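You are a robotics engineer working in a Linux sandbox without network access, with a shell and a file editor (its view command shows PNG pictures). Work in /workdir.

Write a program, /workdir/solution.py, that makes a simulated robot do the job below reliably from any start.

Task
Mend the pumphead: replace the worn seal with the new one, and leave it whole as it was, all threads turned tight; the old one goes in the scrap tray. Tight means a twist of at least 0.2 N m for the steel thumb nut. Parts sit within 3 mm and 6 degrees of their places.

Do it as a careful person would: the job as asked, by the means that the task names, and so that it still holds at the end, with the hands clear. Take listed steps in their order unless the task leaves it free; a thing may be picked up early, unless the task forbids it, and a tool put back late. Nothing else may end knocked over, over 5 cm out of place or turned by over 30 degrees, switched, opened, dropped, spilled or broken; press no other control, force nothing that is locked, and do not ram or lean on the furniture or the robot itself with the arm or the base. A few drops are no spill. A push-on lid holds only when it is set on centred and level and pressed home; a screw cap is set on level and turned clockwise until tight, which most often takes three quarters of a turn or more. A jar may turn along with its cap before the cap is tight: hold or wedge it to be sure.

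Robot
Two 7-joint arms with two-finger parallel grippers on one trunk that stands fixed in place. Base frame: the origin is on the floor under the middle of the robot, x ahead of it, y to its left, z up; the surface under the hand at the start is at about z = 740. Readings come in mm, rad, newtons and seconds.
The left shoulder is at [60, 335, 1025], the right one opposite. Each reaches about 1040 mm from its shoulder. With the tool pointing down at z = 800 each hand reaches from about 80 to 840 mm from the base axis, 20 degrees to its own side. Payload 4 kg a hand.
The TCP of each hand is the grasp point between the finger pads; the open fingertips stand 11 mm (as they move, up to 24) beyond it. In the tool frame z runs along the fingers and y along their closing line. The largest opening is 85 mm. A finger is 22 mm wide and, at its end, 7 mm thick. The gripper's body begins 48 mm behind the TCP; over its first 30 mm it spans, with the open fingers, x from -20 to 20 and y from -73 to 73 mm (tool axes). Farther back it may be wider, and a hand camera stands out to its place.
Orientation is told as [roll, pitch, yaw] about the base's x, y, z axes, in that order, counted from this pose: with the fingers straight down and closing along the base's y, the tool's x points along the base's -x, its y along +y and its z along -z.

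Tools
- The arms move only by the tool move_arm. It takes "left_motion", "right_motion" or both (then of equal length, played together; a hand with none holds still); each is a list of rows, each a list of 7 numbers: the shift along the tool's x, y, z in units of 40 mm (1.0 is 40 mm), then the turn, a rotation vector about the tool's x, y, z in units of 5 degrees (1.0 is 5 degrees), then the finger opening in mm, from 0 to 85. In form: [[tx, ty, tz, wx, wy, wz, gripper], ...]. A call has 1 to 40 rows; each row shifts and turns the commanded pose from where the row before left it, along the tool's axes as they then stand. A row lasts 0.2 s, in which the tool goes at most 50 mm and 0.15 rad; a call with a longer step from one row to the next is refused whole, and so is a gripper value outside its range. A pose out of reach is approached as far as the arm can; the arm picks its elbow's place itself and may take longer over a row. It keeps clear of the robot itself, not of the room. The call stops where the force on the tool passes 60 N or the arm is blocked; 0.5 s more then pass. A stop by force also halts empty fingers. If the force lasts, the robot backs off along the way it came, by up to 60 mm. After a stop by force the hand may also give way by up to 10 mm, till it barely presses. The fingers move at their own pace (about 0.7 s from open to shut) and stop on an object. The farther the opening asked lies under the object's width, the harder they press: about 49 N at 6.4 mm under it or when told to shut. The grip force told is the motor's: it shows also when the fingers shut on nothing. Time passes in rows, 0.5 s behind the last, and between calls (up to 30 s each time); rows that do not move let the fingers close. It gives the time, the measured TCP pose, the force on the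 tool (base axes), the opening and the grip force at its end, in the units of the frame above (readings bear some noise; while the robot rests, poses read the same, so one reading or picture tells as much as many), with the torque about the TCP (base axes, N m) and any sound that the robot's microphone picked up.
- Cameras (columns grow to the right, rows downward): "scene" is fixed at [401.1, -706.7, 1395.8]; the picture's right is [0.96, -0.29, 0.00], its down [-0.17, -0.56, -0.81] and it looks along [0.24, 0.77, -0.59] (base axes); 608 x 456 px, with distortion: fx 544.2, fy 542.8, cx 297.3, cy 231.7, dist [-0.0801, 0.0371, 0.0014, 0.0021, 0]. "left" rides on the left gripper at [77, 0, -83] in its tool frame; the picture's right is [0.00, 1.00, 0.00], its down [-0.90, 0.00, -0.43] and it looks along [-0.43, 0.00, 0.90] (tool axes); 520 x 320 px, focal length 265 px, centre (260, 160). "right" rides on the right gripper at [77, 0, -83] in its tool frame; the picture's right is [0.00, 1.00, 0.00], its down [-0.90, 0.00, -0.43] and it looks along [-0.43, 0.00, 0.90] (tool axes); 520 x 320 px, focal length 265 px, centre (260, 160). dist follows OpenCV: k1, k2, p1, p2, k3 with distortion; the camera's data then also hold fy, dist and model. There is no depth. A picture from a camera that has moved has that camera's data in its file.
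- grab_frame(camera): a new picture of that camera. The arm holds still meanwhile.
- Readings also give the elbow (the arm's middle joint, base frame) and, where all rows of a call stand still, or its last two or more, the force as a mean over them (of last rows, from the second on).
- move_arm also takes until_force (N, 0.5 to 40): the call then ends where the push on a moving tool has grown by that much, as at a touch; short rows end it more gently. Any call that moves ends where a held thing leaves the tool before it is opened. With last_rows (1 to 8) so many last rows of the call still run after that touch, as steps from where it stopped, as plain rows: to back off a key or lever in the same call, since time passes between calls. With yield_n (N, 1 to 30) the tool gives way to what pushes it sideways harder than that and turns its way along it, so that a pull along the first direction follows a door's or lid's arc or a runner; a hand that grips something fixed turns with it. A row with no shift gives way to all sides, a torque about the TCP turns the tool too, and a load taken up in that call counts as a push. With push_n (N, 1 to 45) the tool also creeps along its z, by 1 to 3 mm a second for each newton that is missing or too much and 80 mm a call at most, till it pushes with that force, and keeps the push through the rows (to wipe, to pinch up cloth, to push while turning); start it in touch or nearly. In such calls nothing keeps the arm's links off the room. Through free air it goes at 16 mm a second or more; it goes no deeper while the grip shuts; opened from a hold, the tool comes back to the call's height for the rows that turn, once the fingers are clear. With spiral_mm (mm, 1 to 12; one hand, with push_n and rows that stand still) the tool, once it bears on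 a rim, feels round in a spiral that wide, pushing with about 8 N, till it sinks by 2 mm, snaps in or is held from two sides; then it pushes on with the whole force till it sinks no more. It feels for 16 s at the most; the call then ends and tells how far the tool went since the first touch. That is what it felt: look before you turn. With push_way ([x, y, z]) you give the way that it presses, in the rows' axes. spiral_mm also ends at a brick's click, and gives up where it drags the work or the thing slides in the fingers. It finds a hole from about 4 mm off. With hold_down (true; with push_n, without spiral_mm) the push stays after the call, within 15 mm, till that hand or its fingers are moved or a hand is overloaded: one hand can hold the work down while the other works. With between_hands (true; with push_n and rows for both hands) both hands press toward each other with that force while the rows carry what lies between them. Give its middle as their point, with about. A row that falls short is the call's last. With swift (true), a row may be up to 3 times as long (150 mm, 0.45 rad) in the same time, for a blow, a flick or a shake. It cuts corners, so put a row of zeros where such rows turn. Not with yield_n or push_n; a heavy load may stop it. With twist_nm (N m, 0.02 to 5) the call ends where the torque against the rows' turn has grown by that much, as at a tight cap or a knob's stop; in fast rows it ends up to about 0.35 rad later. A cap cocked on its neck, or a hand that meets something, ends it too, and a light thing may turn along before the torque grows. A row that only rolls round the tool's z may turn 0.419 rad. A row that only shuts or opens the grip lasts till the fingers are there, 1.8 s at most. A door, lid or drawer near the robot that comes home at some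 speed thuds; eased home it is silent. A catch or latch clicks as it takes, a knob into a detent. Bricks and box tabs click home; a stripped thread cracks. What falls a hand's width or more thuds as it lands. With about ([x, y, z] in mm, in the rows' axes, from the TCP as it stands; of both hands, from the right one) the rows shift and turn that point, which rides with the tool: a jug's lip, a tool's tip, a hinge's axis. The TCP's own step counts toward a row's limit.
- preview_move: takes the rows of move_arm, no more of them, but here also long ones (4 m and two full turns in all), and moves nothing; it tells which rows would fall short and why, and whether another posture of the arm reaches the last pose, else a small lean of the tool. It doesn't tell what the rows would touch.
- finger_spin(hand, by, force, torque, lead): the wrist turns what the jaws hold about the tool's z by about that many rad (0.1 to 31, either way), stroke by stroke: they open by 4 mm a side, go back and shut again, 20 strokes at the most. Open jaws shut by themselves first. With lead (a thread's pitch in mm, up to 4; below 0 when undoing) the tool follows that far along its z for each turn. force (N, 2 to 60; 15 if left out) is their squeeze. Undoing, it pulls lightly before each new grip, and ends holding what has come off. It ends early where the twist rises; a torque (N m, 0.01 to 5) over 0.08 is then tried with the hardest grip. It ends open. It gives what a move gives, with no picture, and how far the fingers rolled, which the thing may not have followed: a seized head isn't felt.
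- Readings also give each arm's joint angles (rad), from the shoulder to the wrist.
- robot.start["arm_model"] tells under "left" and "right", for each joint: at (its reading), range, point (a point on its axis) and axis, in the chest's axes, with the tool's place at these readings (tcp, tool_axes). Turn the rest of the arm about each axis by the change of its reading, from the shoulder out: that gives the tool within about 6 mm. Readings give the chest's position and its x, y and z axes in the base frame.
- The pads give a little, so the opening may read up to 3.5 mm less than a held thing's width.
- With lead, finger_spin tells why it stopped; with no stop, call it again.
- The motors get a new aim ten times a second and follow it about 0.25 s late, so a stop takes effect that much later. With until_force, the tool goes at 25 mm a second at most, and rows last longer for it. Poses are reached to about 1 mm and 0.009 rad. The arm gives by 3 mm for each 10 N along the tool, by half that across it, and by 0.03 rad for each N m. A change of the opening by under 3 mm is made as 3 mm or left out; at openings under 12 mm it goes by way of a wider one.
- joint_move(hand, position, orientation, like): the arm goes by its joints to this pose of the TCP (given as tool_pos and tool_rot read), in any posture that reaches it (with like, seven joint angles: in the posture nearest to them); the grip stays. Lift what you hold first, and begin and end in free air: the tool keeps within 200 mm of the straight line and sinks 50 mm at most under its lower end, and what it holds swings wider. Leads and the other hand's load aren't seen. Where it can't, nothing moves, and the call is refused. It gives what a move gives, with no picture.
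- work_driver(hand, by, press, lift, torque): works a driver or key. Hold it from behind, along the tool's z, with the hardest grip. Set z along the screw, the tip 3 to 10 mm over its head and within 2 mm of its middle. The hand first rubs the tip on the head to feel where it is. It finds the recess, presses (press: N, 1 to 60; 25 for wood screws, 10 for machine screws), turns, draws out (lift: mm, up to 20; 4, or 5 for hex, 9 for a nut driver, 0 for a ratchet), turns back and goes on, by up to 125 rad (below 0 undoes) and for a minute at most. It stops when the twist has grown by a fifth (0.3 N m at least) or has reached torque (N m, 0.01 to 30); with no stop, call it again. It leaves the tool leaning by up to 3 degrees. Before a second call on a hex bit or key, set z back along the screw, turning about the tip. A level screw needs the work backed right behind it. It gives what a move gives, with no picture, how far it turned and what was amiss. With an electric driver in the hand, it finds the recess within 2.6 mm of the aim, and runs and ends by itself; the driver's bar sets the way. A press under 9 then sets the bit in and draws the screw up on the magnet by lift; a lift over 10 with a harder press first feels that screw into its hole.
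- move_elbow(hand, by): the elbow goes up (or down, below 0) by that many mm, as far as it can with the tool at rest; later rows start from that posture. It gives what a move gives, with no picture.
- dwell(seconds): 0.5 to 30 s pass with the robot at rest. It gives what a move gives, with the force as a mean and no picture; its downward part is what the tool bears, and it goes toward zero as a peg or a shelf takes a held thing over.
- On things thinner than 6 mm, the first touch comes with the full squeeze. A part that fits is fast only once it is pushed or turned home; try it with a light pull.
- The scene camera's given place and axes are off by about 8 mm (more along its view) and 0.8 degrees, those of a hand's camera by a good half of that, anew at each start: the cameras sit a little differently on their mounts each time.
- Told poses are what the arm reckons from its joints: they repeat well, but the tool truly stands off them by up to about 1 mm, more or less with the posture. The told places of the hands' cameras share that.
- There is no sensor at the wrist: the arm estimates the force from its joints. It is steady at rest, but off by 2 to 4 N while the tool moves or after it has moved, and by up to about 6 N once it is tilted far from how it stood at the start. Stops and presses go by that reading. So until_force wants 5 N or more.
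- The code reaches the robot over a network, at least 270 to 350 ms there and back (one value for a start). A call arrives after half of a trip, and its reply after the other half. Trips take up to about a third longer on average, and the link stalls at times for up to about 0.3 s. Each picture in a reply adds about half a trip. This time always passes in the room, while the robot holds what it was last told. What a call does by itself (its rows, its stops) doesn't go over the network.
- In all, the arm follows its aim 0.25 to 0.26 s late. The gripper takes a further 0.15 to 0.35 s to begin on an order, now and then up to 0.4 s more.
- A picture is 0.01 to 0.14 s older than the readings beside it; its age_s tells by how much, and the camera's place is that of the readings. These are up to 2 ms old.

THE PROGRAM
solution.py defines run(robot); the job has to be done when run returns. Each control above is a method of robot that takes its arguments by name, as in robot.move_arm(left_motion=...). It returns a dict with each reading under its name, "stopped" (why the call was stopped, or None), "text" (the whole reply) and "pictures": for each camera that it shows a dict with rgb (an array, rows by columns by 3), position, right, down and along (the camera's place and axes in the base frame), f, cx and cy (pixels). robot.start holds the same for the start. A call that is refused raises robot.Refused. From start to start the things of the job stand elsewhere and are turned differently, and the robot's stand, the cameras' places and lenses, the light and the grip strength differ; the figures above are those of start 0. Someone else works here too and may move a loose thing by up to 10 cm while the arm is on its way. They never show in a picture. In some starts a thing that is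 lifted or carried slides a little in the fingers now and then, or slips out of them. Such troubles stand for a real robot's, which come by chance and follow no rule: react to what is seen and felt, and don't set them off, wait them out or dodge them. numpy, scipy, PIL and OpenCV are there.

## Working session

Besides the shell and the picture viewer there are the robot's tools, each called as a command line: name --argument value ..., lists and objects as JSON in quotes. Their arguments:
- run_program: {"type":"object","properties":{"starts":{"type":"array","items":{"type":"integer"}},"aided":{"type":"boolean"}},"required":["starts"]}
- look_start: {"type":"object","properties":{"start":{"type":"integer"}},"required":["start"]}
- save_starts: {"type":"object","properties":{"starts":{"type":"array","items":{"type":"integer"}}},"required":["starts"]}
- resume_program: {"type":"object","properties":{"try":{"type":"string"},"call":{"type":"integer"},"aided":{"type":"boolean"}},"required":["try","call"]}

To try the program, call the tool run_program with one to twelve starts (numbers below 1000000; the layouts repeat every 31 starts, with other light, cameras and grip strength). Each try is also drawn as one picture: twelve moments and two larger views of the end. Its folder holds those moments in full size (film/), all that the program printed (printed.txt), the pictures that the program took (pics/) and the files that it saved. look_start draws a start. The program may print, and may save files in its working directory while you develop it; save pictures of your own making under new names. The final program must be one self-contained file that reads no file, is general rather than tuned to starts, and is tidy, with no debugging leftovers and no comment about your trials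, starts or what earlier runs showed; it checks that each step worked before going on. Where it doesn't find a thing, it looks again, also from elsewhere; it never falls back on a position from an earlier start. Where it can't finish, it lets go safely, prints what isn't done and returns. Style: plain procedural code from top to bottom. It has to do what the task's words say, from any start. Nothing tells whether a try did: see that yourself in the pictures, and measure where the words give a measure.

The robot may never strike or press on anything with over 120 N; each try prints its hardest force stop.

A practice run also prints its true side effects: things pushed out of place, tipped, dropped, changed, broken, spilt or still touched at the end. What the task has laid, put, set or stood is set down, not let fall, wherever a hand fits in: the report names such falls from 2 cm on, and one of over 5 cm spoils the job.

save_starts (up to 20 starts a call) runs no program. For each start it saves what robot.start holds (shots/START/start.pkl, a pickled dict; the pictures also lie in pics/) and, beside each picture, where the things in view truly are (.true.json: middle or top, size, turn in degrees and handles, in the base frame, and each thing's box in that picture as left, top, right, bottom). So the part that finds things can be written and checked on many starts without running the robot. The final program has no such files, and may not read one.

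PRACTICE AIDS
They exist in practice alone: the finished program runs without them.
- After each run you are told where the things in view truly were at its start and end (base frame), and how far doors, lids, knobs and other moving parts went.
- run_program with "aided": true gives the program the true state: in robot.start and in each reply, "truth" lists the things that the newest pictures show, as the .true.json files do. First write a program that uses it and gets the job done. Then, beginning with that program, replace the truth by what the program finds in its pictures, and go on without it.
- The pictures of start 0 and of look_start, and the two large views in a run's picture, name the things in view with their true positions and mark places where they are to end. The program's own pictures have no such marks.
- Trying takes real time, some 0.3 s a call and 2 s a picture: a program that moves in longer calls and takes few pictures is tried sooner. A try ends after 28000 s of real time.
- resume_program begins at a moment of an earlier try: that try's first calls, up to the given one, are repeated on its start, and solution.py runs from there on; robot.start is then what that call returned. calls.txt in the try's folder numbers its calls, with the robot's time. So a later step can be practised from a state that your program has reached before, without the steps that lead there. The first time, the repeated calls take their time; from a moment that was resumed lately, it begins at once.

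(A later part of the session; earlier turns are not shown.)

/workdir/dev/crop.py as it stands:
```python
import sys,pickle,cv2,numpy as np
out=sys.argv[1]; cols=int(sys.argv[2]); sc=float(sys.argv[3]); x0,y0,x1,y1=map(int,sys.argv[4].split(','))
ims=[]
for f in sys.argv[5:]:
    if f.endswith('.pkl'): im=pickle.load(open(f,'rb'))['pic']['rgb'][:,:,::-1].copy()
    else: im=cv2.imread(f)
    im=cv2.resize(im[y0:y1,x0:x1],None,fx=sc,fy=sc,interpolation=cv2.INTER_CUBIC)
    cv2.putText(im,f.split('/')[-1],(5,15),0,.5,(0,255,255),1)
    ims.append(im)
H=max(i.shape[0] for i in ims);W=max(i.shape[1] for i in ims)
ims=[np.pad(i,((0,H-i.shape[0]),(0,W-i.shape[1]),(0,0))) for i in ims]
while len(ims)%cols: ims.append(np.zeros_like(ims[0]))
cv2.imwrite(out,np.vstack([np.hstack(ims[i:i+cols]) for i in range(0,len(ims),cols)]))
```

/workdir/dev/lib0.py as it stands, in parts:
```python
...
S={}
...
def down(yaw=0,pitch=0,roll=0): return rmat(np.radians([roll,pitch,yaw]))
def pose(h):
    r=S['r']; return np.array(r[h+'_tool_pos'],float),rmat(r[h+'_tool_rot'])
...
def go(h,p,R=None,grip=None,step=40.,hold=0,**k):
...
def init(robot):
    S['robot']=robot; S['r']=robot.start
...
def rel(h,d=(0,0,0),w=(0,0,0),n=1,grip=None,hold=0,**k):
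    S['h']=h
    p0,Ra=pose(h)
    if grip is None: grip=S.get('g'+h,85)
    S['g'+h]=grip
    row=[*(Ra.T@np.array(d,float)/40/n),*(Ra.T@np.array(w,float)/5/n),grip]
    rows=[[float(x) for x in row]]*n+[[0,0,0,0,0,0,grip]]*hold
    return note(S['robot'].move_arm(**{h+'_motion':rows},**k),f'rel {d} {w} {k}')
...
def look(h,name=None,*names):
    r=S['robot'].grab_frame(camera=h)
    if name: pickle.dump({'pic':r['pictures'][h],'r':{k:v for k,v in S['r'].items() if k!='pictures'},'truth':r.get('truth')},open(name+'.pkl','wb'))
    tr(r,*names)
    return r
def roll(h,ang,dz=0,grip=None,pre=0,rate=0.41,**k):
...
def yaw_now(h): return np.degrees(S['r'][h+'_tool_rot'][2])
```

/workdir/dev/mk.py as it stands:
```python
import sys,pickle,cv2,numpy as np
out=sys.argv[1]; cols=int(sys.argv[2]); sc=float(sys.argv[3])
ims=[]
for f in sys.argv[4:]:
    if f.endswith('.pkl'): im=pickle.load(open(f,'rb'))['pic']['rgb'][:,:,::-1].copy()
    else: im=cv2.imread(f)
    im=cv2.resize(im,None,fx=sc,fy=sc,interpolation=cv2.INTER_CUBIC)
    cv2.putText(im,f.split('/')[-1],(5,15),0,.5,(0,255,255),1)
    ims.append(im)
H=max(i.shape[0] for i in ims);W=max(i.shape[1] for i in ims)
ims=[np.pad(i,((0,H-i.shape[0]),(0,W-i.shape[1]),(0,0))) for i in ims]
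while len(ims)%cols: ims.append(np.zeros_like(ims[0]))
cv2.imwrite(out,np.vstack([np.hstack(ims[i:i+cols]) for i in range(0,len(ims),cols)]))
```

```bash
cd /workdir; d=$(ls -d runs/* | tail -1); echo $d; cat $d/printed.txt | grep -v -- '-25.0, 842' | cut -c1-200 | head -40
```

```text
runs/005_start0
[0] go [688 -75 900] {} t=2.7 p=[687.8, -75.3, 900.4] rot=[0.0, 0.002, 0.002] F=[1.4, 0.8, 0.7] T=[-0.1, 0.26, -0.11] o=36.3 g=0.0 stop=None
[1] roll 5.21 0 {} t=8.4 p=[689.1, -76.4, 899.6] rot=[-0.003, -0.002, 1.068] F=[0.9, -0.1, 0.1] T=[0.14, 0.17, 0.01] o=36.3 g=0.0 stop=None
        j [0.586, 1.098, 0.803, 0.634, -0.693, 1.569, -2.22]
[2] go [688.  -75.  860.5] {} t=9.8 p=[686.9, -74.7, 861.4] rot=[0.005, 0.002, 1.075] F=[0.3, 0.0, 0.5] T=[0.13, 0.04, -0.02] o=36.3 g=0.1 stop=None
[3] roll -5.40 0.86 {} t=16.3 p=[687.5, -74.6, 863.0] rot=[0.002, 0.002, 0.19] F=[0.2, 1.2, -0.9] T=[-0.11, 0.1, 0.03] o=26.0 g=47.4 stop=None
        j [0.134, 1.253, -1.159, 0.656, 1.056, 1.588, 2.604]
[4] rel (0, 0, 3) (0, 0, 0) {} t=17.7 p=[687.5, -74.6, 863.0] rot=[0.002, 0.001, 0.187] F=[0.7, 1.3, -7.9] T=[-0.11, 0.08, 0.03] o=26.0 g=47.9 stop=None
        T steel thumb nut [688.0, -75.0, 843.0] [26.0, 26.0, 15.0] -142.0 0 [836.0, 851.0]
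[5] rel (0, 0, -3) (0, 0, 0) {} t=19.2 p=[687.5, -74.6, 863.0] rot=[0.002, 0.001, 0.187] F=[-0.6, 0.6, -3.8] T=[-0.13, 0.17, -0.01] o=26.0 g=47.6 stop=None
[6] roll 5.40 0 {} t=25.5 p=[686.5, -74.3, 862.6] rot=[0.002, 0.004, 1.07] F=[0.8, 0.2, 1.3] T=[0.05, 0.13, -0.12] o=36.3 g=0.0 stop=None
        j [0.623, 1.138, 0.862, 0.707, -0.761, 1.51, -2.178]
[7] go [688.  -75.  861.4] {} t=26.5 p=[689.1, -75.3, 861.4] rot=[0.002, 0.004, 1.075] F=[0.3, 0.5, 1.2] T=[-0.04, 0.15, -0.1] o=36.3 g=0.0 stop=None
[8] roll -5.40 0.86 {} t=33.3 p=[688.0, -74.5, 862.8] rot=[0.0, -0.004, 0.194] F=[-2.4, 1.7, -0.6] T=[-0.03, 0.26, -0.18] o=25.6 g=47.8 stop=None
        j [0.131, 1.251, -1.162, 0.663, 1.059, 1.583, 2.604]
[9] rel (0, 0, 3) (0, 0, 0) {} t=34.7 p=[688.0, -74.5, 862.8] rot=[0.0, -0.004, 0.199] F=[-1.2, 2.5, -4.7] T=[0.01, 0.19, -0.18] o=25.6 g=47.5 stop=None
        T steel thumb nut [688.0, -75.0, 844.0] [26.0, 26.0, 15.0] 169.0 0 [837.0, 852.0]
[10] rel (0, 0, -3) (0, 0, 0) {} t=36.2 p=[688.0, -74.5, 862.8] rot=[0.0, -0.004, 0.199] F=[-2.0, 1.8, -1.0] T=[0.02, 0.28, -0.16] o=25.6 g=47.8 stop=None
[11] roll 5.40 0 {} t=42.6 p=[688.2, -75.6, 863.1] rot=[-0.001, -0.002, 1.073] F=[0.5, -0.2, 0.8] T=[0.1, 0.07, -0.19] o=36.3 g=0.1 stop=None
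        j [0.623, 1.136, 0.864, 0.712, -0.764, 1.503, -2.169]
[12] go [688.  -75.  862.2] {} t=43.6 p=[688.5, -74.4, 861.8] rot=[-0.001, -0.002, 1.073] F=[0.5, -0.5, 1.2] T=[0.13, 0.07, -0.15] o=36.3 g=0.1 stop=None
[13] roll -5.40 0.86 {} t=50.2 p=[688.0, -74.3, 863.3] rot=[-0.004, 0.0, 0.192] F=[1.1, 0.0, -1.1] T=[0.32, 0.22, -0.02] o=25.2 g=47.7 stop=None
        j [0.14, 1.246, -1.131, 0.653, 1.033, 1.58, 2.613]
[14] rel (0, 0, 3) (0, 0, 0) {} t=51.7 p=[688.1, -74.3, 863.4] rot=[-0.004, 0.0, 0.19] F=[1.5, -0.6, -7.3] T=[0.36, 0.19, -0.03] o=25.2 g=47.8 stop=None
        T steel thumb nut [688.0, -75.0, 845.0] [26.0, 26.0, 15.0] 117.0 0 [837.0, 852.0]
[15] rel (0, 0, -3) (0, 0, 0) {} t=53.2 p=[688.0, -74.3, 863.3] rot=[-0.004, 0.0, 0.19] F=[-0.1, -1.6, -3.5] T=[0.34, 0.26, -0.02] o=25.2 g=47.1 stop=None
[16] roll 5.40 0 {} t=59.6 p=[688.0, -74.7, 863.3] rot=[0.002, -0.002, 1.066] F=[0.3, -0.8, -0.5] T=[0.24, 0.08, -0.05] o=35.9 g=0.0 stop=None
        j [0.59, 1.117, 0.737, 0.7, -0.654, 1.478, -2.215]
[17] go [688.  -75.  863.1] {} t=60.6 p=[688.0, -74.7, 863.3] rot=[0.002, -0.002, 1.072] F=[0.5, -0.8, -0.6] T=[0.24, 0.1, -0.06] o=35.9 g=0.1 stop=None
[18] roll -5.40 0.86 {} t=67.0 p=[687.9, -74.4, 864.5] rot=[0.002, -0.004, 0.194] F=[-1.6, 0.2, -0.5] T=[0.06, 0.07, -0.05] o=25.6 g=47.8 stop=None
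        j [0.136, 1.239, -1.119, 0.661, 1.018, 1.571, 2.615]
[19] rel (0, 0, 3) (0, 0, 0) {} t=68.5 p=[687.9, -74.4, 864.5] rot=[0.002, -0.002, 0.192] F=[-0.1, 0.2, -7.2] T=[0.12, 0.01, 0.0] o=25.6 g=47.9 stop=None
        T steel thumb nut [688.0, -75.0, 846.0] [26.0, 26.0, 15.0] 66.0 0 [838.0, 853.0]
[20] rel (0, 0, -3) (0, 0, 0) {} t=70.0 p=[687.9, -74.4, 864.5] rot=[0.002, -0.004, 0.192] F=[0.3, 1.7, -3.2] T=[0.07, 0.06, 0.0] o=25.6 g=47.9 stop=None
[21] roll 5.40 0 {} t=76.4 p=[687.8, -74.8, 864.9] rot=[0.0, 0.002, 1.072] F=[0.5, 0.4, 0.7] T=[0.04, 0.09, -0.08] o=36.3 g=0.1 stop=None
        j [0.59, 1.114, 0.733, 0.698, -0.646, 1.48, -2.213]
[22] go [688.  -75.  863.9] {} t=77.5 p=[688.0, -74.7, 863.3] rot=[0.0, 0.002, 1.073] F=[0.5, 0.6, 0.8] T=[-0.02, 0.1, -0.05] o=36.3 g=0.1 stop=None
[23] roll -5.40 0.86 {} t=84.1 p=[687.8, -74.6, 864.7] rot=[0.002, 0.0, 0.197] F=[-1.9, 2.7, -1.9] T=[0.08, 0.28, -0.17] o=25.6 g=47.7 stop=None
        j [0.138, 1.241, -1.119, 0.654, 1.016, 1.576, 2.623]
[24] rel (0, 0, 3) (0, 0, 0) {} t=85.6 p=[687.8, -74.6, 864.7] rot=[0.002, 0.002, 0.197] F=[-1.0, 3.1, -4.2] T=[0.06, 0.24, -0.18] o=25.6 g=47.6 stop=None
        T steel thumb nut [688.0, -75.0, 847.0] [26.0, 26.0, 15.0] 16.0 0 [839.0, 854.0]
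```

```bash
cd /workdir; cat >> dev/lib0.py <<'E'
def settle(h,p,R,n=4,tol=0.5):
    for i in range(n):
        q,Q=pose(h)
        if np.linalg.norm(q-p)<tol and np.linalg.norm(Rot.from_matrix(Q.T@R).as_rotvec())<0.006: break
        go(h,p,R)
def grip(h,g): return rel(h,grip=g,hold=1)
E
cat > dev/e4.py <<'E'
def run(robot):
    init(robot)
    h='right'; S['gright']=18
    go(h,[688,-75,905],down(0)); look(h,'n0','nut')
    go(h,[560,-130,890],down(0))
    go(h,[560,-130,775],down(0))
    r=rel(h,(0,0,-16),n=8,until_force=6)
    look(h,'n1','nut')
    grip(h,40)
    look(h,'n2','nut')
    go(h,[560,-130,820],down(0)); look(h,'n3','nut')
    go(h,[560,-130,900],down(0)); look(h,'n4','nut')
    r=go(h,[688,-25,900],down(0),grip=36); look(h,'n5','nut')
    roll(h,5.2)
    z=860.5
    for i in range(18):
        go(h,[688,-25,z],down(yaw_now(h)),step=15)
        r=roll(h,-5.4,0.86,grip=18,pre=1)
        z+=0.86
        if i>=6:
            z0=r[h+'_tool_pos'][2]
            r=rel(h,(0,0,4),hold=2)
            if r[h+'_tool_pos'][2]-z0>2: break
            rel(h,(0,0,-4))
        roll(h,5.4,grip=36,pre=1)
    rel(h,(0,0,30),n=4)
    go(h,[560,-70,890],down(0))
    go(h,[560,-70,775],down(0))
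    r=rel(h,(0,0,-16),n=8,until_force=6)
    grip(h,40)
    go(h,[560,-70,900],down(0)); look(h,'n6','nut')
    go(h,[688,-50,900],down(0),grip=50); look(h,'c0','bar')
    go(h,[688,-50,900],down(-90),grip=40); look(h,'c1','bar')
E
cat dev/lib0.py dev/e4.py > solution.py
```

```text
(no output)
```

resume_program --try "runs/005_start0" --call 50 --aided true

```text
start 0: the program ran to its end; ended at 298 s after 52 calls; force stops 0; side effects: none; picture: runs/006_start0/film.png
truly, at the start (base frame, mm): wash housing middle [688.0, -50.0, 789.0], turned -90.0 degrees; seal middle [540.0, 94.0, 744.0], turned -150.0 degrees; steel head block middle [688.0, -50.0, 811.0], turned -90.0 degrees; clamp bar middle [688.0, -50.0, 830.0], turned -90.0 degrees; steel thumb nut middle [688.0, -25.0, 842.0], turned -90.0 degrees; steel thumb nut middle [688.0, -75.0, 842.0], turned -90.0 degrees; scrap top [725.0, -233.0, 744.0], turned -79.0 degrees; dark parts board middle [690.0, 191.0, 746.0], turned -97.0 degrees
truly, at the end (base frame, mm): wash housing middle [688.0, -50.0, 789.0], turned -90.0 degrees; seal middle [540.0, 94.0, 744.0], turned -150.0 degrees; steel head block middle [688.0, -50.0, 811.0], turned -90.0 degrees; clamp bar middle [688.0, -50.0, 830.0], turned -90.0 degrees; steel thumb nut middle [561.0, -71.0, 747.0], turned -134.0 degrees; steel thumb nut middle [560.0, -131.0, 747.0], turned -146.0 degrees; scrap top [725.0, -233.0, 744.0], turned -79.0 degrees; scrap tray middle [725.0, -233.0, 751.0], turned -79.0 degrees; pump leaflet middle [969.0, -77.0, 873.0], turned -90.0 degrees; dark parts board middle [690.0, 191.0, 746.0], turned -97.0 degrees
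] o=35.9 g=0.0 stop=None
        j [0.595, 1.178, 0.693, 0.504, -0.634, 1.564, -2.337]
[32] go [688.  -25.  866.5] {} t=270.8 p=[688.5, -26.1, 867.2] rot=[0.0, -0.002, 1.085] F=[0.8, 0.2, 0.6] T=[0.04, 0.19, -0.09] o=35.9 g=0.0 stop=None
[33] roll -5.40 0.86 {} t=277.4 p=[687.3, -25.2, 868.2] rot=[0.004, 0.002, 0.206] F=[-1.0, 4.0, -0.2] T=[0.03, 0.1, -0.03] o=26.0 g=47.6 stop=None
        j [0.295, 1.25, -0.937, 0.459, 0.867, 1.604, 2.688]
[34] rel (0, 0, 4) (0, 0, 0) {} t=278.8 p=[687.4, -25.3, 870.8] rot=[0.005, 0.002, 0.206] F=[-0.3, 4.3, -2.2] T=[0.08, 0.13, -0.12] o=26.0 g=47.9 stop=None
[35] rel (0, 0, 30) (0, 0, 0) {} t=280.4 p=[687.3, -26.5, 902.6] rot=[0.002, 0.0, 0.199] F=[0.4, 0.1, -1.7] T=[0.14, 0.04, -0.18] o=25.2 g=44.9 stop=None
[36] go [560 -70 890] {} t=283.0 p=[560.9, -69.0, 890.3] rot=[-0.003, -0.002, 0.004] F=[0.0, -0.6, -0.4] T=[0.15, 0.0, -0.15] o=25.2 g=44.7 stop=None
[37] go [560 -70 775] {} t=285.1 p=[559.8, -70.1, 774.9] rot=[0.001, 0.0, 0.002] F=[0.2, -0.1, 0.7] T=[0.07, 0.09, -0.06] o=25.2 g=44.9 stop=None
[38] rel (0, 0, -16) (0, 0, 0) {'until_force': 6} t=287.5 p=[559.9, -70.7, 766.2] rot=[0.001, 0.0, 0.002] F=[-0.6, -0.1, 1.5] T=[0.01, -0.03, 0.03] o=25.2 g=45.2 stop=stopped in row 8 (right hand): the force on the tool changed by as much as was asked; the commanded pose now lies on the row's line, as far along as the tool got
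       ["stopped in row 8 (right hand): the force on the tool changed by as much as was asked; the commanded pose now lies on the row's line, as far along as the tool got"]
[39] rel (0, 0, 0) (0, 0, 0) {} t=289.1 p=[560.0, -70.7, 766.2] rot=[0.001, 0.0, 0.002] F=[-0.3, 0.1, 1.1] T=[0.02, -0.03, 0.03] o=39.9 g=0.0 stop=None
[40] go [560 -70 900] {} t=290.9 p=[560.1, -69.9, 899.9] rot=[0.001, 0.0, 0.004] F=[0.5, -0.6, -0.5] T=[0.18, 0.07, -0.04] o=39.9 g=0.1 stop=None
        T steel thumb nut [561.0, -71.0, 747.0] [26.0, 26.0, 15.0] -134.0 0 [740.0, 755.0]
        T steel thumb nut [560.0, -131.0, 747.0] [26.0, 26.0, 15.0] -146.0 0 [740.0, 755.0]
[41] go [688 -50 900] {} t=293.2 p=[687.7, -50.2, 899.3] rot=[0.002, 0.002, -0.006] F=[-0.6, 0.5, 0.0] T=[-0.07, -0.08, -0.03] o=50.0 g=0.1 stop=None
        T clamp bar [688.0, -50.0, 830.0] [70.0, 22.0, 9.0] -90.0 0 [826.0, 835.0]
[42] go [688 -50 900] {} t=297.0 p=[688.1, -51.1, 901.2] rot=[-0.005, -0.002, -1.574] F=[0.7, -0.2, 0.3] T=[0.11, 0.01, -0.24] o=39.9 g=0.1 stop=None
        T clamp bar [688.0, -50.0, 830.0] [70.0, 22.0, 9.0] -90.0 0 [826.0, 835.0]
```

```bash
cd /workdir; d=$(ls -d runs/* | tail -1); echo $d; cat $d/printed.txt | cut -c1-200 | head -22; cd $d;  python3 ../../dev/mk.py /tmp/a.png 3 1.2 n?.pkl c?.pkl
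```

```text
runs/006_start0
[0] go [688 -75 905] {} t=141.9 p=[687.6, -74.6, 905.2] rot=[-0.005, 0.002, 0.0] F=[0.1, -0.5, -1.8] T=[0.15, 0.11, -0.22] o=25.6 g=47.5 stop=None
        T steel thumb nut [688.0, -25.0, 842.0] [26.0, 26.0, 15.0] -90.0 0 [835.0, 850.0]
        T steel thumb nut [688.0, -75.0, 887.0] [26.0, 26.0, 15.0] -146.0 1 [879.0, 895.0]
[1] go [ 560 -130  890] {} t=144.8 p=[560.7, -129.8, 889.1] rot=[0.002, -0.002, 0.002] F=[1.1, -1.1, 0.0] T=[0.13, 0.15, -0.08] o=25.6 g=47.8 stop=None
[2] go [ 560 -130  775] {} t=147.0 p=[559.4, -130.7, 775.0] rot=[0.002, -0.002, 0.002] F=[1.6, -0.2, -0.6] T=[0.01, 0.35, -0.11] o=25.6 g=47.6 stop=None
[3] rel (0, 0, -16) (0, 0, 0) {'until_force': 6} t=149.5 p=[559.3, -130.6, 765.5] rot=[0.002, -0.002, 0.002] F=[1.2, -0.8, 0.6] T=[0.05, 0.25, 0.0] o=25.6 g=47.4 stop=stopped in row 8 (right hand): th
       ["stopped in row 8 (right hand): the force on the tool changed by as much as was asked; the commanded pose now lies on the row's line, as far along as the tool got"]
        T steel thumb nut [688.0, -25.0, 842.0] [26.0, 26.0, 15.0] -90.0 0 [835.0, 850.0]
        T steel thumb nut [560.0, -131.0, 748.0] [26.0, 26.0, 15.0] -146.0 0 [740.0, 755.0]
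[4] rel (0, 0, 0) (0, 0, 0) {} t=151.6 p=[559.4, -130.6, 765.5] rot=[0.002, -0.002, 0.002] F=[1.5, -0.7, 0.3] T=[0.05, 0.26, 0.0] o=40.3 g=0.1 stop=None
        T steel thumb nut [688.0, -25.0, 842.0] [26.0, 26.0, 15.0] -90.0 0 [835.0, 850.0]
        T steel thumb nut [560.0, -131.0, 747.0] [26.0, 26.0, 15.0] -146.0 0 [740.0, 755.0]
[5] go [ 560 -130  820] {} t=153.4 p=[559.9, -130.1, 820.4] rot=[0.002, -0.002, 0.002] F=[0.7, 0.3, -0.3] T=[0.09, 0.25, -0.14] o=40.3 g=0.1 stop=None
        T steel thumb nut [688.0, -25.0, 842.0] [26.0, 26.0, 15.0] -90.0 0 [835.0, 850.0]
        T steel thumb nut [560.0, -131.0, 747.0] [26.0, 26.0, 15.0] -146.0 0 [740.0, 755.0]
[6] go [ 560 -130  900] {} t=155.9 p=[560.2, -129.8, 898.7] rot=[-0.007, 0.002, -0.007] F=[1.3, 0.3, -0.4] T=[-0.08, 0.32, -0.1] o=40.3 g=0.0 stop=None
        T steel thumb nut [688.0, -25.0, 842.0] [26.0, 26.0, 15.0] -90.0 0 [835.0, 850.0]
        T steel thumb nut [560.0, -131.0, 747.0] [26.0, 26.0, 15.0] -146.0 0 [740.0, 755.0]
[7] go [688 -25 900] {} t=159.1 p=[688.1, -24.5, 901.1] rot=[0.0, -0.002, 0.0] F=[0.4, -1.0, 0.0] T=[0.15, 0.05, -0.08] o=36.3 g=0.1 stop=None
        T steel thumb nut [688.0, -25.0, 842.0] [26.0, 26.0, 15.0] -90.0 0 [835.0, 850.0]
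        T steel thumb nut [560.0, -131.0, 747.0] [26.0, 26.0, 15.0] -146.0 0 [740.0, 755.0]
[8] roll 5.20 0 {} t=165.5 p=[688.0, -24.9, 900.6] rot=[0.002, -0.002, 1.082] F=[1.0, 0.0, -0.1] T=[0.17, 0.25, -0.08] o=36.3 g=0.0 stop=None
```

View /tmp/a.png

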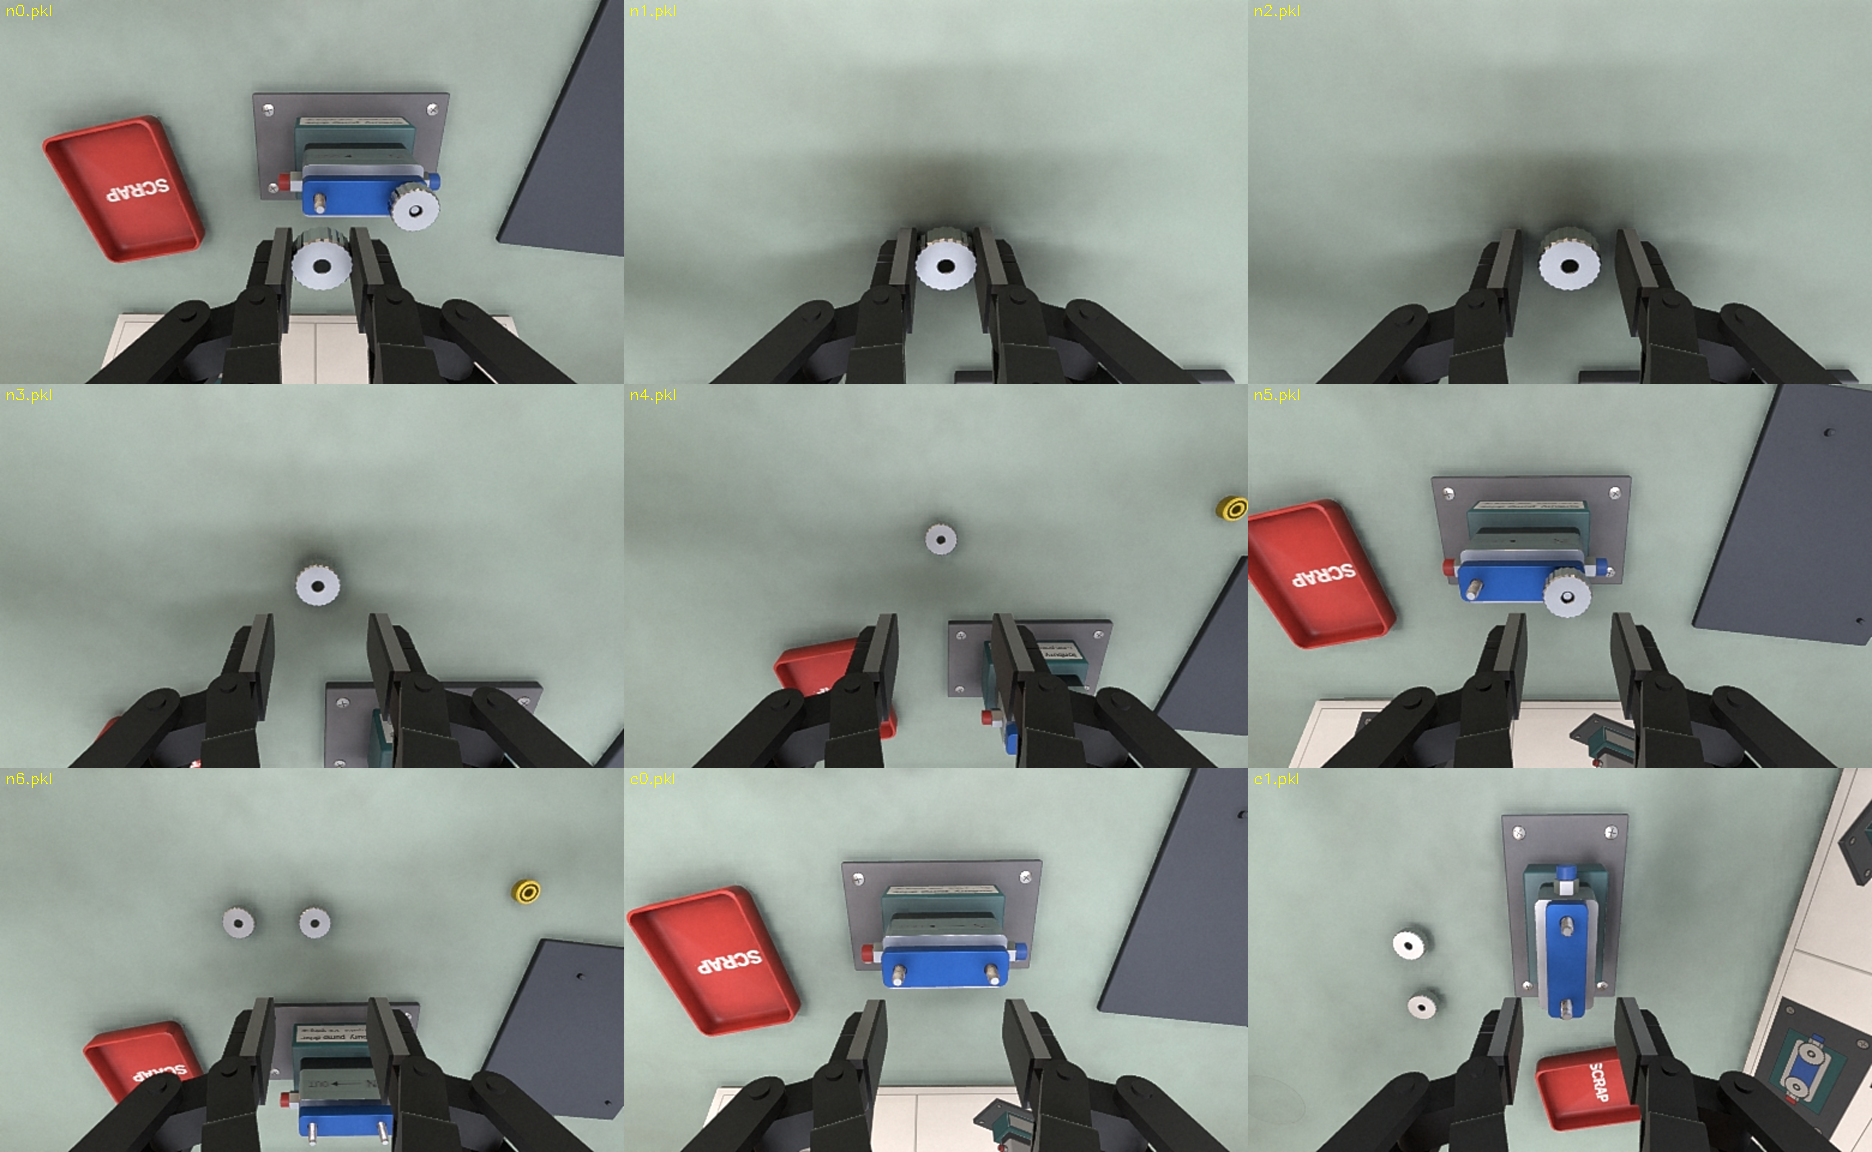

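```bash
cd /workdir; tail -2 runs/006_start0/calls.txt; cat > dev/e5.py <<'E'
def run(robot):
    init(robot)
    h='right'; S['gright']=40
    D=down(-90)
    go(h,[688,-50,853],D,step=15); settle(h,np.array([688,-50,853]),D); look(h,'d0','bar')
    grip(h,10); look(h,'d1','bar')
    for i in range(3): rel(h,(0,0,5),n=2)
    rel(h,(0,0,30),n=4); look(h,'d2','bar')
    go(h,[500,-100,890],D)
    go(h,[500,-100,775],D)
    r=rel(h,(0,0,-16),n=8,until_force=6)
    grip(h,40); look(h,'d3','bar')
    go(h,[500,-100,820],D); look(h,'d4','bar')
    go(h,[500,-100,900],D,grip=55)
    go(h,[688,-50,900],D); look(h,'d5','head')
    go(h,[688,-50,828],D,step=15); settle(h,np.array([688,-50,828]),D); look(h,'d6','head')
    grip(h,20); look(h,'d7','head')
    for i in range(4): rel(h,(0,0,5),n=2)
    rel(h,(0,0,50),n=8); look(h,'d8','head','seal')
    go(h,[430,-100,898],D)
    go(h,[430,-100,782],D)
    r=rel(h,(0,0,-16),n=8,until_force=6)
    grip(h,55); look(h,'e0','head')
    go(h,[430,-100,830],D); look(h,'e1','head')
    go(h,[430,-100,900],D); look(h,'e2','head')
    go(h,[688,-50,900],D); look(h,'e3')
    go(h,[688,-50,850],D); look(h,'e4','seal')
    go(h,[688,-50,900],D)
    go(h,[688,-50,890],down(0)); look(h,'e5','seal')
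    go(h,[630,-50,850],down(0,-35),grip=85); look(h,'e6','seal')
    go(h,[640,-50,815],down(0,-45),grip=85); look(h,'e7','seal')
    go(h,[600,-50,900],down(0),grip=30)
    go(h,[688,-50,900],D)
E
cat dev/lib0.py dev/e5.py > solution.py
```

```text
101 297.0 s move_arm
102 297.4 s grab_frame
```

resume_program --try "runs/006_start0" --call 102 --aided true

```text
start 0: the program ran to its end; ended at 374 s after 59 calls; force stops 0; side effects: none; picture: runs/007_start0/film.png
truly, at the start (base frame, mm): wash housing middle [688.0, -50.0, 789.0], turned -90.0 degrees; seal middle [540.0, 94.0, 744.0], turned -150.0 degrees; steel head block middle [688.0, -50.0, 811.0], turned -90.0 degrees; clamp bar middle [688.0, -50.0, 830.0], turned -90.0 degrees; steel thumb nut middle [688.0, -25.0, 842.0], turned -90.0 degrees; steel thumb nut middle [688.0, -75.0, 842.0], turned -90.0 degrees; scrap top [725.0, -233.0, 744.0], turned -79.0 degrees; dark parts board middle [690.0, 191.0, 746.0], turned -97.0 degrees
truly, at the end (base frame, mm): wash housing middle [688.0, -50.0, 789.0], turned -90.0 degrees; backup ring middle [688.0, -50.0, 800.0], turned -90.0 degrees; seal middle [540.0, 94.0, 744.0], turned -150.0 degrees; steel head block middle [431.0, -99.0, 755.0], turned -90.0 degrees; clamp bar middle [500.0, -100.0, 744.0], turned -90.0 degrees; steel thumb nut middle [561.0, -71.0, 747.0], turned -148.0 degrees; steel thumb nut middle [560.0, -131.0, 747.0], turned -146.0 degrees; worn seal middle [688.0, -50.0, 808.0], turned -90.0 degrees; scrap top [725.0, -233.0, 744.0], turned -79.0 degrees; scrap tray middle [725.0, -233.0, 751.0], turned -79.0 degrees; pump leaflet middle [969.0, -77.0, 873.0], turned -90.0 degrees; dark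 parts board middle [690.0, 191.0, 746.0], turned -97.0 degrees
94.0, 744.0] [18.0, 17.0, 9.0] -150.0 0 [740.0, 749.0]
        T steel head block [431.0, -99.0, 755.0] [100.0, 34.0, 30.0] -90.0 0 [740.0, 770.0]
        T clamp bar [500.0, -100.0, 744.0] [70.0, 22.0, 9.0] -90.0 0 [740.0, 749.0]
        T steel thumb nut [561.0, -71.0, 747.0] [26.0, 26.0, 15.0] -148.0 0 [740.0, 755.0]
        T steel thumb nut [560.0, -131.0, 747.0] [26.0, 26.0, 15.0] -146.0 0 [740.0, 755.0]
        T worn seal [688.0, -50.0, 808.0] [18.0, 17.0, 9.0] -90.0 0 [804.0, 813.0]
        T scrap None [84.0, 114.0] -79.0 None None
        T scrap tray [725.0, -233.0, 751.0] [90.0, 120.0, 22.0] -79.0 0 [740.0, 762.0]
        T pump leaflet [969.0, -77.0, 873.0] [420.0, 193.0, 265.0] -90.0 0 [740.0, 1005.0]
        T dark parts board [690.0, 191.0, 746.0] [170.0, 200.0, 13.0] -97.0 0 [740.0, 753.0]
[35] go [688 -50 850] {} t=357.7 p=[687.6, -50.7, 850.2] rot=[0.005, -0.005, -1.569] F=[0.4, -0.5, 0.6] T=[0.09, 0.12, 0.01] o=55.6 g=0.0 stop=None
        T seal [540.0, 94.0, 744.0] [18.0, 17.0, 9.0] -150.0 0 [740.0, 749.0]
        T worn seal [688.0, -50.0, 808.0] [18.0, 17.0, 9.0] -90.0 0 [804.0, 813.0]
[36] go [688 -50 900] {} t=359.4 p=[688.4, -49.8, 899.9] rot=[-0.004, 0.0, -1.571] F=[-0.9, -0.6, 0.7] T=[0.02, -0.09, -0.02] o=55.6 g=0.0 stop=None
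[37] go [688 -50 890] {} t=362.6 p=[688.5, -49.9, 890.7] rot=[0.004, -0.002, 0.0] F=[0.1, -0.4, 0.4] T=[0.17, 0.01, -0.08] o=55.6 g=0.0 stop=None
        T seal [540.0, 94.0, 744.0] [18.0, 17.0, 9.0] -150.0 0 [740.0, 749.0]
        T worn seal [688.0, -50.0, 808.0] [18.0, 17.0, 9.0] -90.0 0 [804.0, 813.0]
[38] go [630 -50 850] {} t=365.5 p=[629.3, -50.2, 849.3] rot=[-0.007, -0.611, 0.005] F=[1.3, 0.1, 0.0] T=[0.16, 0.23, -0.14] o=85.3 g=0.0 stop=None
        T seal [540.0, 94.0, 744.0] [18.0, 17.0, 9.0] -150.0 0 [740.0, 749.0]
        T worn seal [688.0, -50.0, 808.0] [18.0, 17.0, 9.0] -90.0 0 [804.0, 813.0]
[39] go [640 -50 815] {} t=367.6 p=[640.5, -49.4, 815.4] rot=[0.007, -0.787, -0.005] F=[0.3, -0.4, -0.2] T=[0.18, 0.05, 0.0] o=85.3 g=0.0 stop=None
        T seal [540.0, 94.0, 744.0] [18.0, 17.0, 9.0] -150.0 0 [740.0, 749.0]
        T worn seal [688.0, -50.0, 808.0] [18.0, 17.0, 9.0] -90.0 0 [804.0, 813.0]
[40] go [600 -50 900] {} t=370.9 p=[600.2, -49.9, 900.4] rot=[-0.003, 0.0, 0.002] F=[0.4, 0.0, -0.7] T=[0.15, 0.02, -0.08] o=30.4 g=0.0 stop=None
[41] go [688 -50 900] {} t=374.1 p=[687.5, -50.1, 899.1] rot=[-0.007, -0.002, -1.574] F=[-0.2, -0.5, -0.7] T=[0.04, 0.07, -0.05] o=30.4 g=0.0 stop=None
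```

```bash
cd /workdir; d=$(ls -d runs/* | tail -1); echo $d; cat $d/printed.txt | cut -c1-170 | head -42; cd $d;  python3 ../../dev/mk.py /tmp/a.png 3 1.2 d?.pkl; python3 ../../dev/mk.py /tmp/b.png 3 1.2 e[0-3].pkl;  python3 ../../dev/crop.py /tmp/c.png 2 4 150,100,380,290 e[4-7].pkl; tail -1 calls.txt
```

```text
runs/007_start0
[0] go [688 -50 853] {} t=299.1 p=[688.0, -50.6, 852.7] rot=[0.003, 0.002, -1.574] F=[0.6, 0.8, 0.5] T=[-0.11, 0.23, -0.01] o=40.3 g=0.0 stop=None
[1] go [688 -50 853] {} t=300.1 p=[688.1, -49.1, 854.1] rot=[0.004, 0.004, -1.573] F=[0.8, 0.0, 0.0] T=[0.02, 0.24, -0.06] o=40.3 g=0.0 stop=None
[2] go [688 -50 853] {} t=301.1 p=[688.0, -50.4, 852.1] rot=[0.002, -0.005, -1.565] F=[1.3, 0.1, -0.1] T=[0.04, 0.42, -0.08] o=40.3 g=0.0 stop=None
[3] go [688 -50 853] {} t=302.1 p=[688.1, -50.0, 853.8] rot=[-0.007, -0.002, -1.573] F=[1.0, -0.1, -0.6] T=[0.12, 0.35, -0.12] o=40.3 g=0.1 stop=None
[4] go [688 -50 853] {} t=303.2 p=[688.0, -50.5, 852.7] rot=[0.004, 0.002, -1.575] F=[0.5, -0.1, -0.4] T=[0.11, 0.25, -0.12] o=40.3 g=0.0 stop=None
        T clamp bar [688.0, -50.0, 830.0] [70.0, 22.0, 9.0] -90.0 0 [826.0, 835.0]
[5] rel (0, 0, 0) (0, 0, 0) {} t=305.5 p=[688.0, -50.2, 852.9] rot=[0.005, 0.002, -1.575] F=[0.5, -0.1, -0.4] T=[0.11, 0.24, -0.12] o=21.6 g=48.9 stop=None
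        T clamp bar [688.0, -50.0, 831.0] [70.0, 22.0, 9.0] -90.0 0 [826.0, 835.0]
[6] rel (0, 0, 5) (0, 0, 0) {} t=307.2 p=[687.8, -49.6, 857.6] rot=[0.004, 0.002, -1.572] F=[-0.4, -1.0, -1.2] T=[0.13, 0.16, -0.17] o=21.6 g=48.5 stop=None
[7] rel (0, 0, 5) (0, 0, 0) {} t=308.4 p=[688.0, -49.6, 862.3] rot=[0.005, 0.004, -1.572] F=[-0.5, -1.0, -1.6] T=[0.15, 0.16, -0.16] o=21.6 g=48.5 stop=None
[8] rel (0, 0, 5) (0, 0, 0) {} t=309.6 p=[687.8, -49.8, 867.6] rot=[0.004, 0.004, -1.572] F=[-0.3, -0.9, -0.9] T=[0.23, 0.04, -0.18] o=21.6 g=48.9 stop=None
[9] rel (0, 0, 30) (0, 0, 0) {} t=311.2 p=[688.1, -50.3, 897.8] rot=[0.006, 0.003, -1.574] F=[0.1, -1.0, 0.0] T=[0.16, 0.05, -0.18] o=21.6 g=48.9 stop=None
        T clamp bar [689.0, -50.0, 875.0] [70.0, 22.0, 9.0] -90.0 0 [871.0, 880.0]
[10] go [ 500 -100  890] {} t=313.7 p=[499.6, -100.7, 890.7] rot=[0.001, 0.004, -1.565] F=[1.0, -0.3, -0.2] T=[0.15, 0.12, -0.18] o=21.6 g=49.0 stop=None
[11] go [ 500 -100  775] {} t=315.1 p=[499.5, -99.8, 774.2] rot=[-0.004, 0.0, -1.572] F=[0.0, 0.0, 0.7] T=[0.2, -0.08, 0.0] o=21.6 g=49.1 stop=None
[12] rel (0, 0, -16) (0, 0, 0) {'until_force': 6} t=317.1 p=[499.9, -100.3, 766.8] rot=[-0.004, 0.0, -1.572] F=[0.5, 0.0, 1.9] T=[0.1, 0.12, 0.09] o=21.6 g=48.9 stop=stop
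       ["stopped in row 6 (right hand): the force on the tool changed by as much as was asked; the commanded pose now lies on the row's line, as far along as the tool got
[13] rel (0, 0, 0) (0, 0, 0) {} t=318.9 p=[499.9, -100.2, 766.8] rot=[-0.004, 0.0, -1.572] F=[0.6, 0.2, 1.4] T=[0.1, 0.12, 0.08] o=39.7 g=0.1 stop=None
        T clamp bar [500.0, -100.0, 744.0] [70.0, 22.0, 9.0] -90.0 0 [740.0, 749.0]
[14] go [ 500 -100  820] {} t=320.8 p=[500.0, -100.1, 820.2] rot=[-0.004, 0.0, -1.572] F=[-0.1, 0.5, -0.6] T=[-0.02, 0.1, -0.16] o=39.7 g=0.0 stop=None
        T clamp bar [500.0, -100.0, 744.0] [70.0, 22.0, 9.0] -90.0 0 [740.0, 749.0]
[15] go [ 500 -100  900] {} t=323.0 p=[500.0, -99.4, 899.9] rot=[0.001, -0.003, -1.573] F=[0.3, 0.0, 0.0] T=[0.08, 0.07, -0.23] o=54.8 g=0.1 stop=None
[16] go [688 -50 900] {} t=325.0 p=[687.0, -49.1, 899.6] rot=[-0.002, -0.005, -1.564] F=[-0.5, 0.4, -0.5] T=[-0.04, 0.0, -0.15] o=54.8 g=0.2 stop=None
        T steel head block [688.0, -50.0, 811.0] [100.0, 34.0, 30.0] -90.0 0 [796.0, 826.0]
[17] go [688 -50 828] {} t=327.3 p=[688.8, -50.6, 828.5] rot=[0.002, 0.0, -1.574] F=[1.1, -0.3, 0.7] T=[0.06, 0.16, -0.07] o=54.8 g=0.1 stop=None
[18] go [688 -50 828] {} t=328.3 p=[688.0, -49.1, 827.9] rot=[0.003, 0.002, -1.573] F=[1.0, -0.9, 0.6] T=[0.21, 0.09, -0.06] o=54.8 g=0.1 stop=None
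[19] go [688 -50 828] {} t=329.4 p=[688.2, -50.9, 828.1] rot=[0.002, 0.002, -1.573] F=[0.6, -0.3, 0.1] T=[0.1, 0.09, -0.12] o=54.8 g=0.0 stop=None
[20] go [688 -50 828] {} t=330.4 p=[687.9, -49.1, 828.0] rot=[-0.005, 0.003, -1.564] F=[1.6, -0.3, 0.4] T=[0.04, 0.17, -0.13] o=54.8 g=0.1 stop=None
[21] go [688 -50 828] {} t=331.4 p=[687.5, -50.1, 827.7] rot=[0.0, -0.007, -1.574] F=[1.8, 0.2, 0.8] T=[0.03, 0.21, -0.06] o=54.8 g=0.1 stop=None
        T steel head block [688.0, -50.0, 811.0] [100.0, 34.0, 30.0] -90.0 0 [796.0, 826.0]
[22] rel (0, 0, 0) (0, 0, 0) {} t=333.7 p=[687.6, -50.2, 827.8] rot=[0.0, -0.007, -1.573] F=[1.7, 0.1, 0.8] T=[0.03, 0.2, -0.06] o=33.6 g=49.2 stop=None
        T steel head block [688.0, -50.0, 811.0] [100.0, 34.0, 30.0] -90.0 0 [796.0, 826.0]
[23] rel (0, 0, 5) (0, 0, 0) {} t=335.4 p=[687.5, -50.3, 830.5] rot=[-0.002, -0.007, -1.573] F=[1.3, 0.1, -4.6] T=[0.01, 0.14, -0.17] o=33.6 g=49.5 stop=None
[24] rel (0, 0, 5) (0, 0, 0) {} t=336.6 p=[688.2, -50.1, 838.0] rot=[0.0, -0.007, -1.573] F=[1.2, 0.1, -5.1] T=[0.03, 0.11, -0.21] o=33.6 g=48.9 stop=None
[25] rel (0, 0, 5) (0, 0, 0) {} t=337.8 p=[687.6, -50.6, 842.4] rot=[0.0, -0.007, -1.573] F=[1.8, 0.0, -4.9] T=[-0.01, 0.19, -0.2] o=33.6 g=49.2 stop=None
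[26] rel (0, 0, 5) (0, 0, 0) {} t=339.1 p=[688.2, -50.6, 848.2] rot=[0.0, -0.007, -1.573] F=[2.2, 0.2, -4.6] T=[-0.06, 0.34, -0.2] o=33.6 g=48.4 stop=None
[27] rel (0, 0, 50) (0, 0, 0) {} t=341.5 p=[688.1, -50.0, 897.8] rot=[0.0, -0.007, -1.573] F=[0.0, -1.1, -5.9] T=[0.27, 0.04, -0.16] o=33.6 g=48.3 stop=None
        T seal [540.0, 94.0, 744.0] [18.0, 17.0, 9.0] -150.0 0 [740.0, 749.0]
        T steel head block [689.0, -49.0, 881.0] [100.0, 34.0, 30.0] -90.0 0 [866.0, 896.0]
[28] go [ 430 -100  898] {} t=344.4 p=[428.8, -100.5, 897.8] rot=[0.002, 0.004, -1.573] F=[0.7, 0.5, -4.4] T=[-0.05, 0.22, -0.11] o=33.6 g=48.8 stop=None
[29] go [ 430 -100  782] {} t=345.8 p=[430.9, -99.7, 780.9] rot=[0.002, 0.005, -1.573] F=[-0.2, -0.2, -4.7] T=[0.09, 0.01, -0.08] o=33.6 g=48.7 stop=None
[30] rel (0, 0, -16) (0, 0, 0) {'until_force': 6} t=348.1 p=[431.0, -99.7, 772.0] rot=[-0.002, -0.005, -1.573] F=[0.7, -0.4, -2.8] T=[0.1, 0.11, -0.04] o=33.6 g=48.8 stop
161 374.1 s move_arm
```

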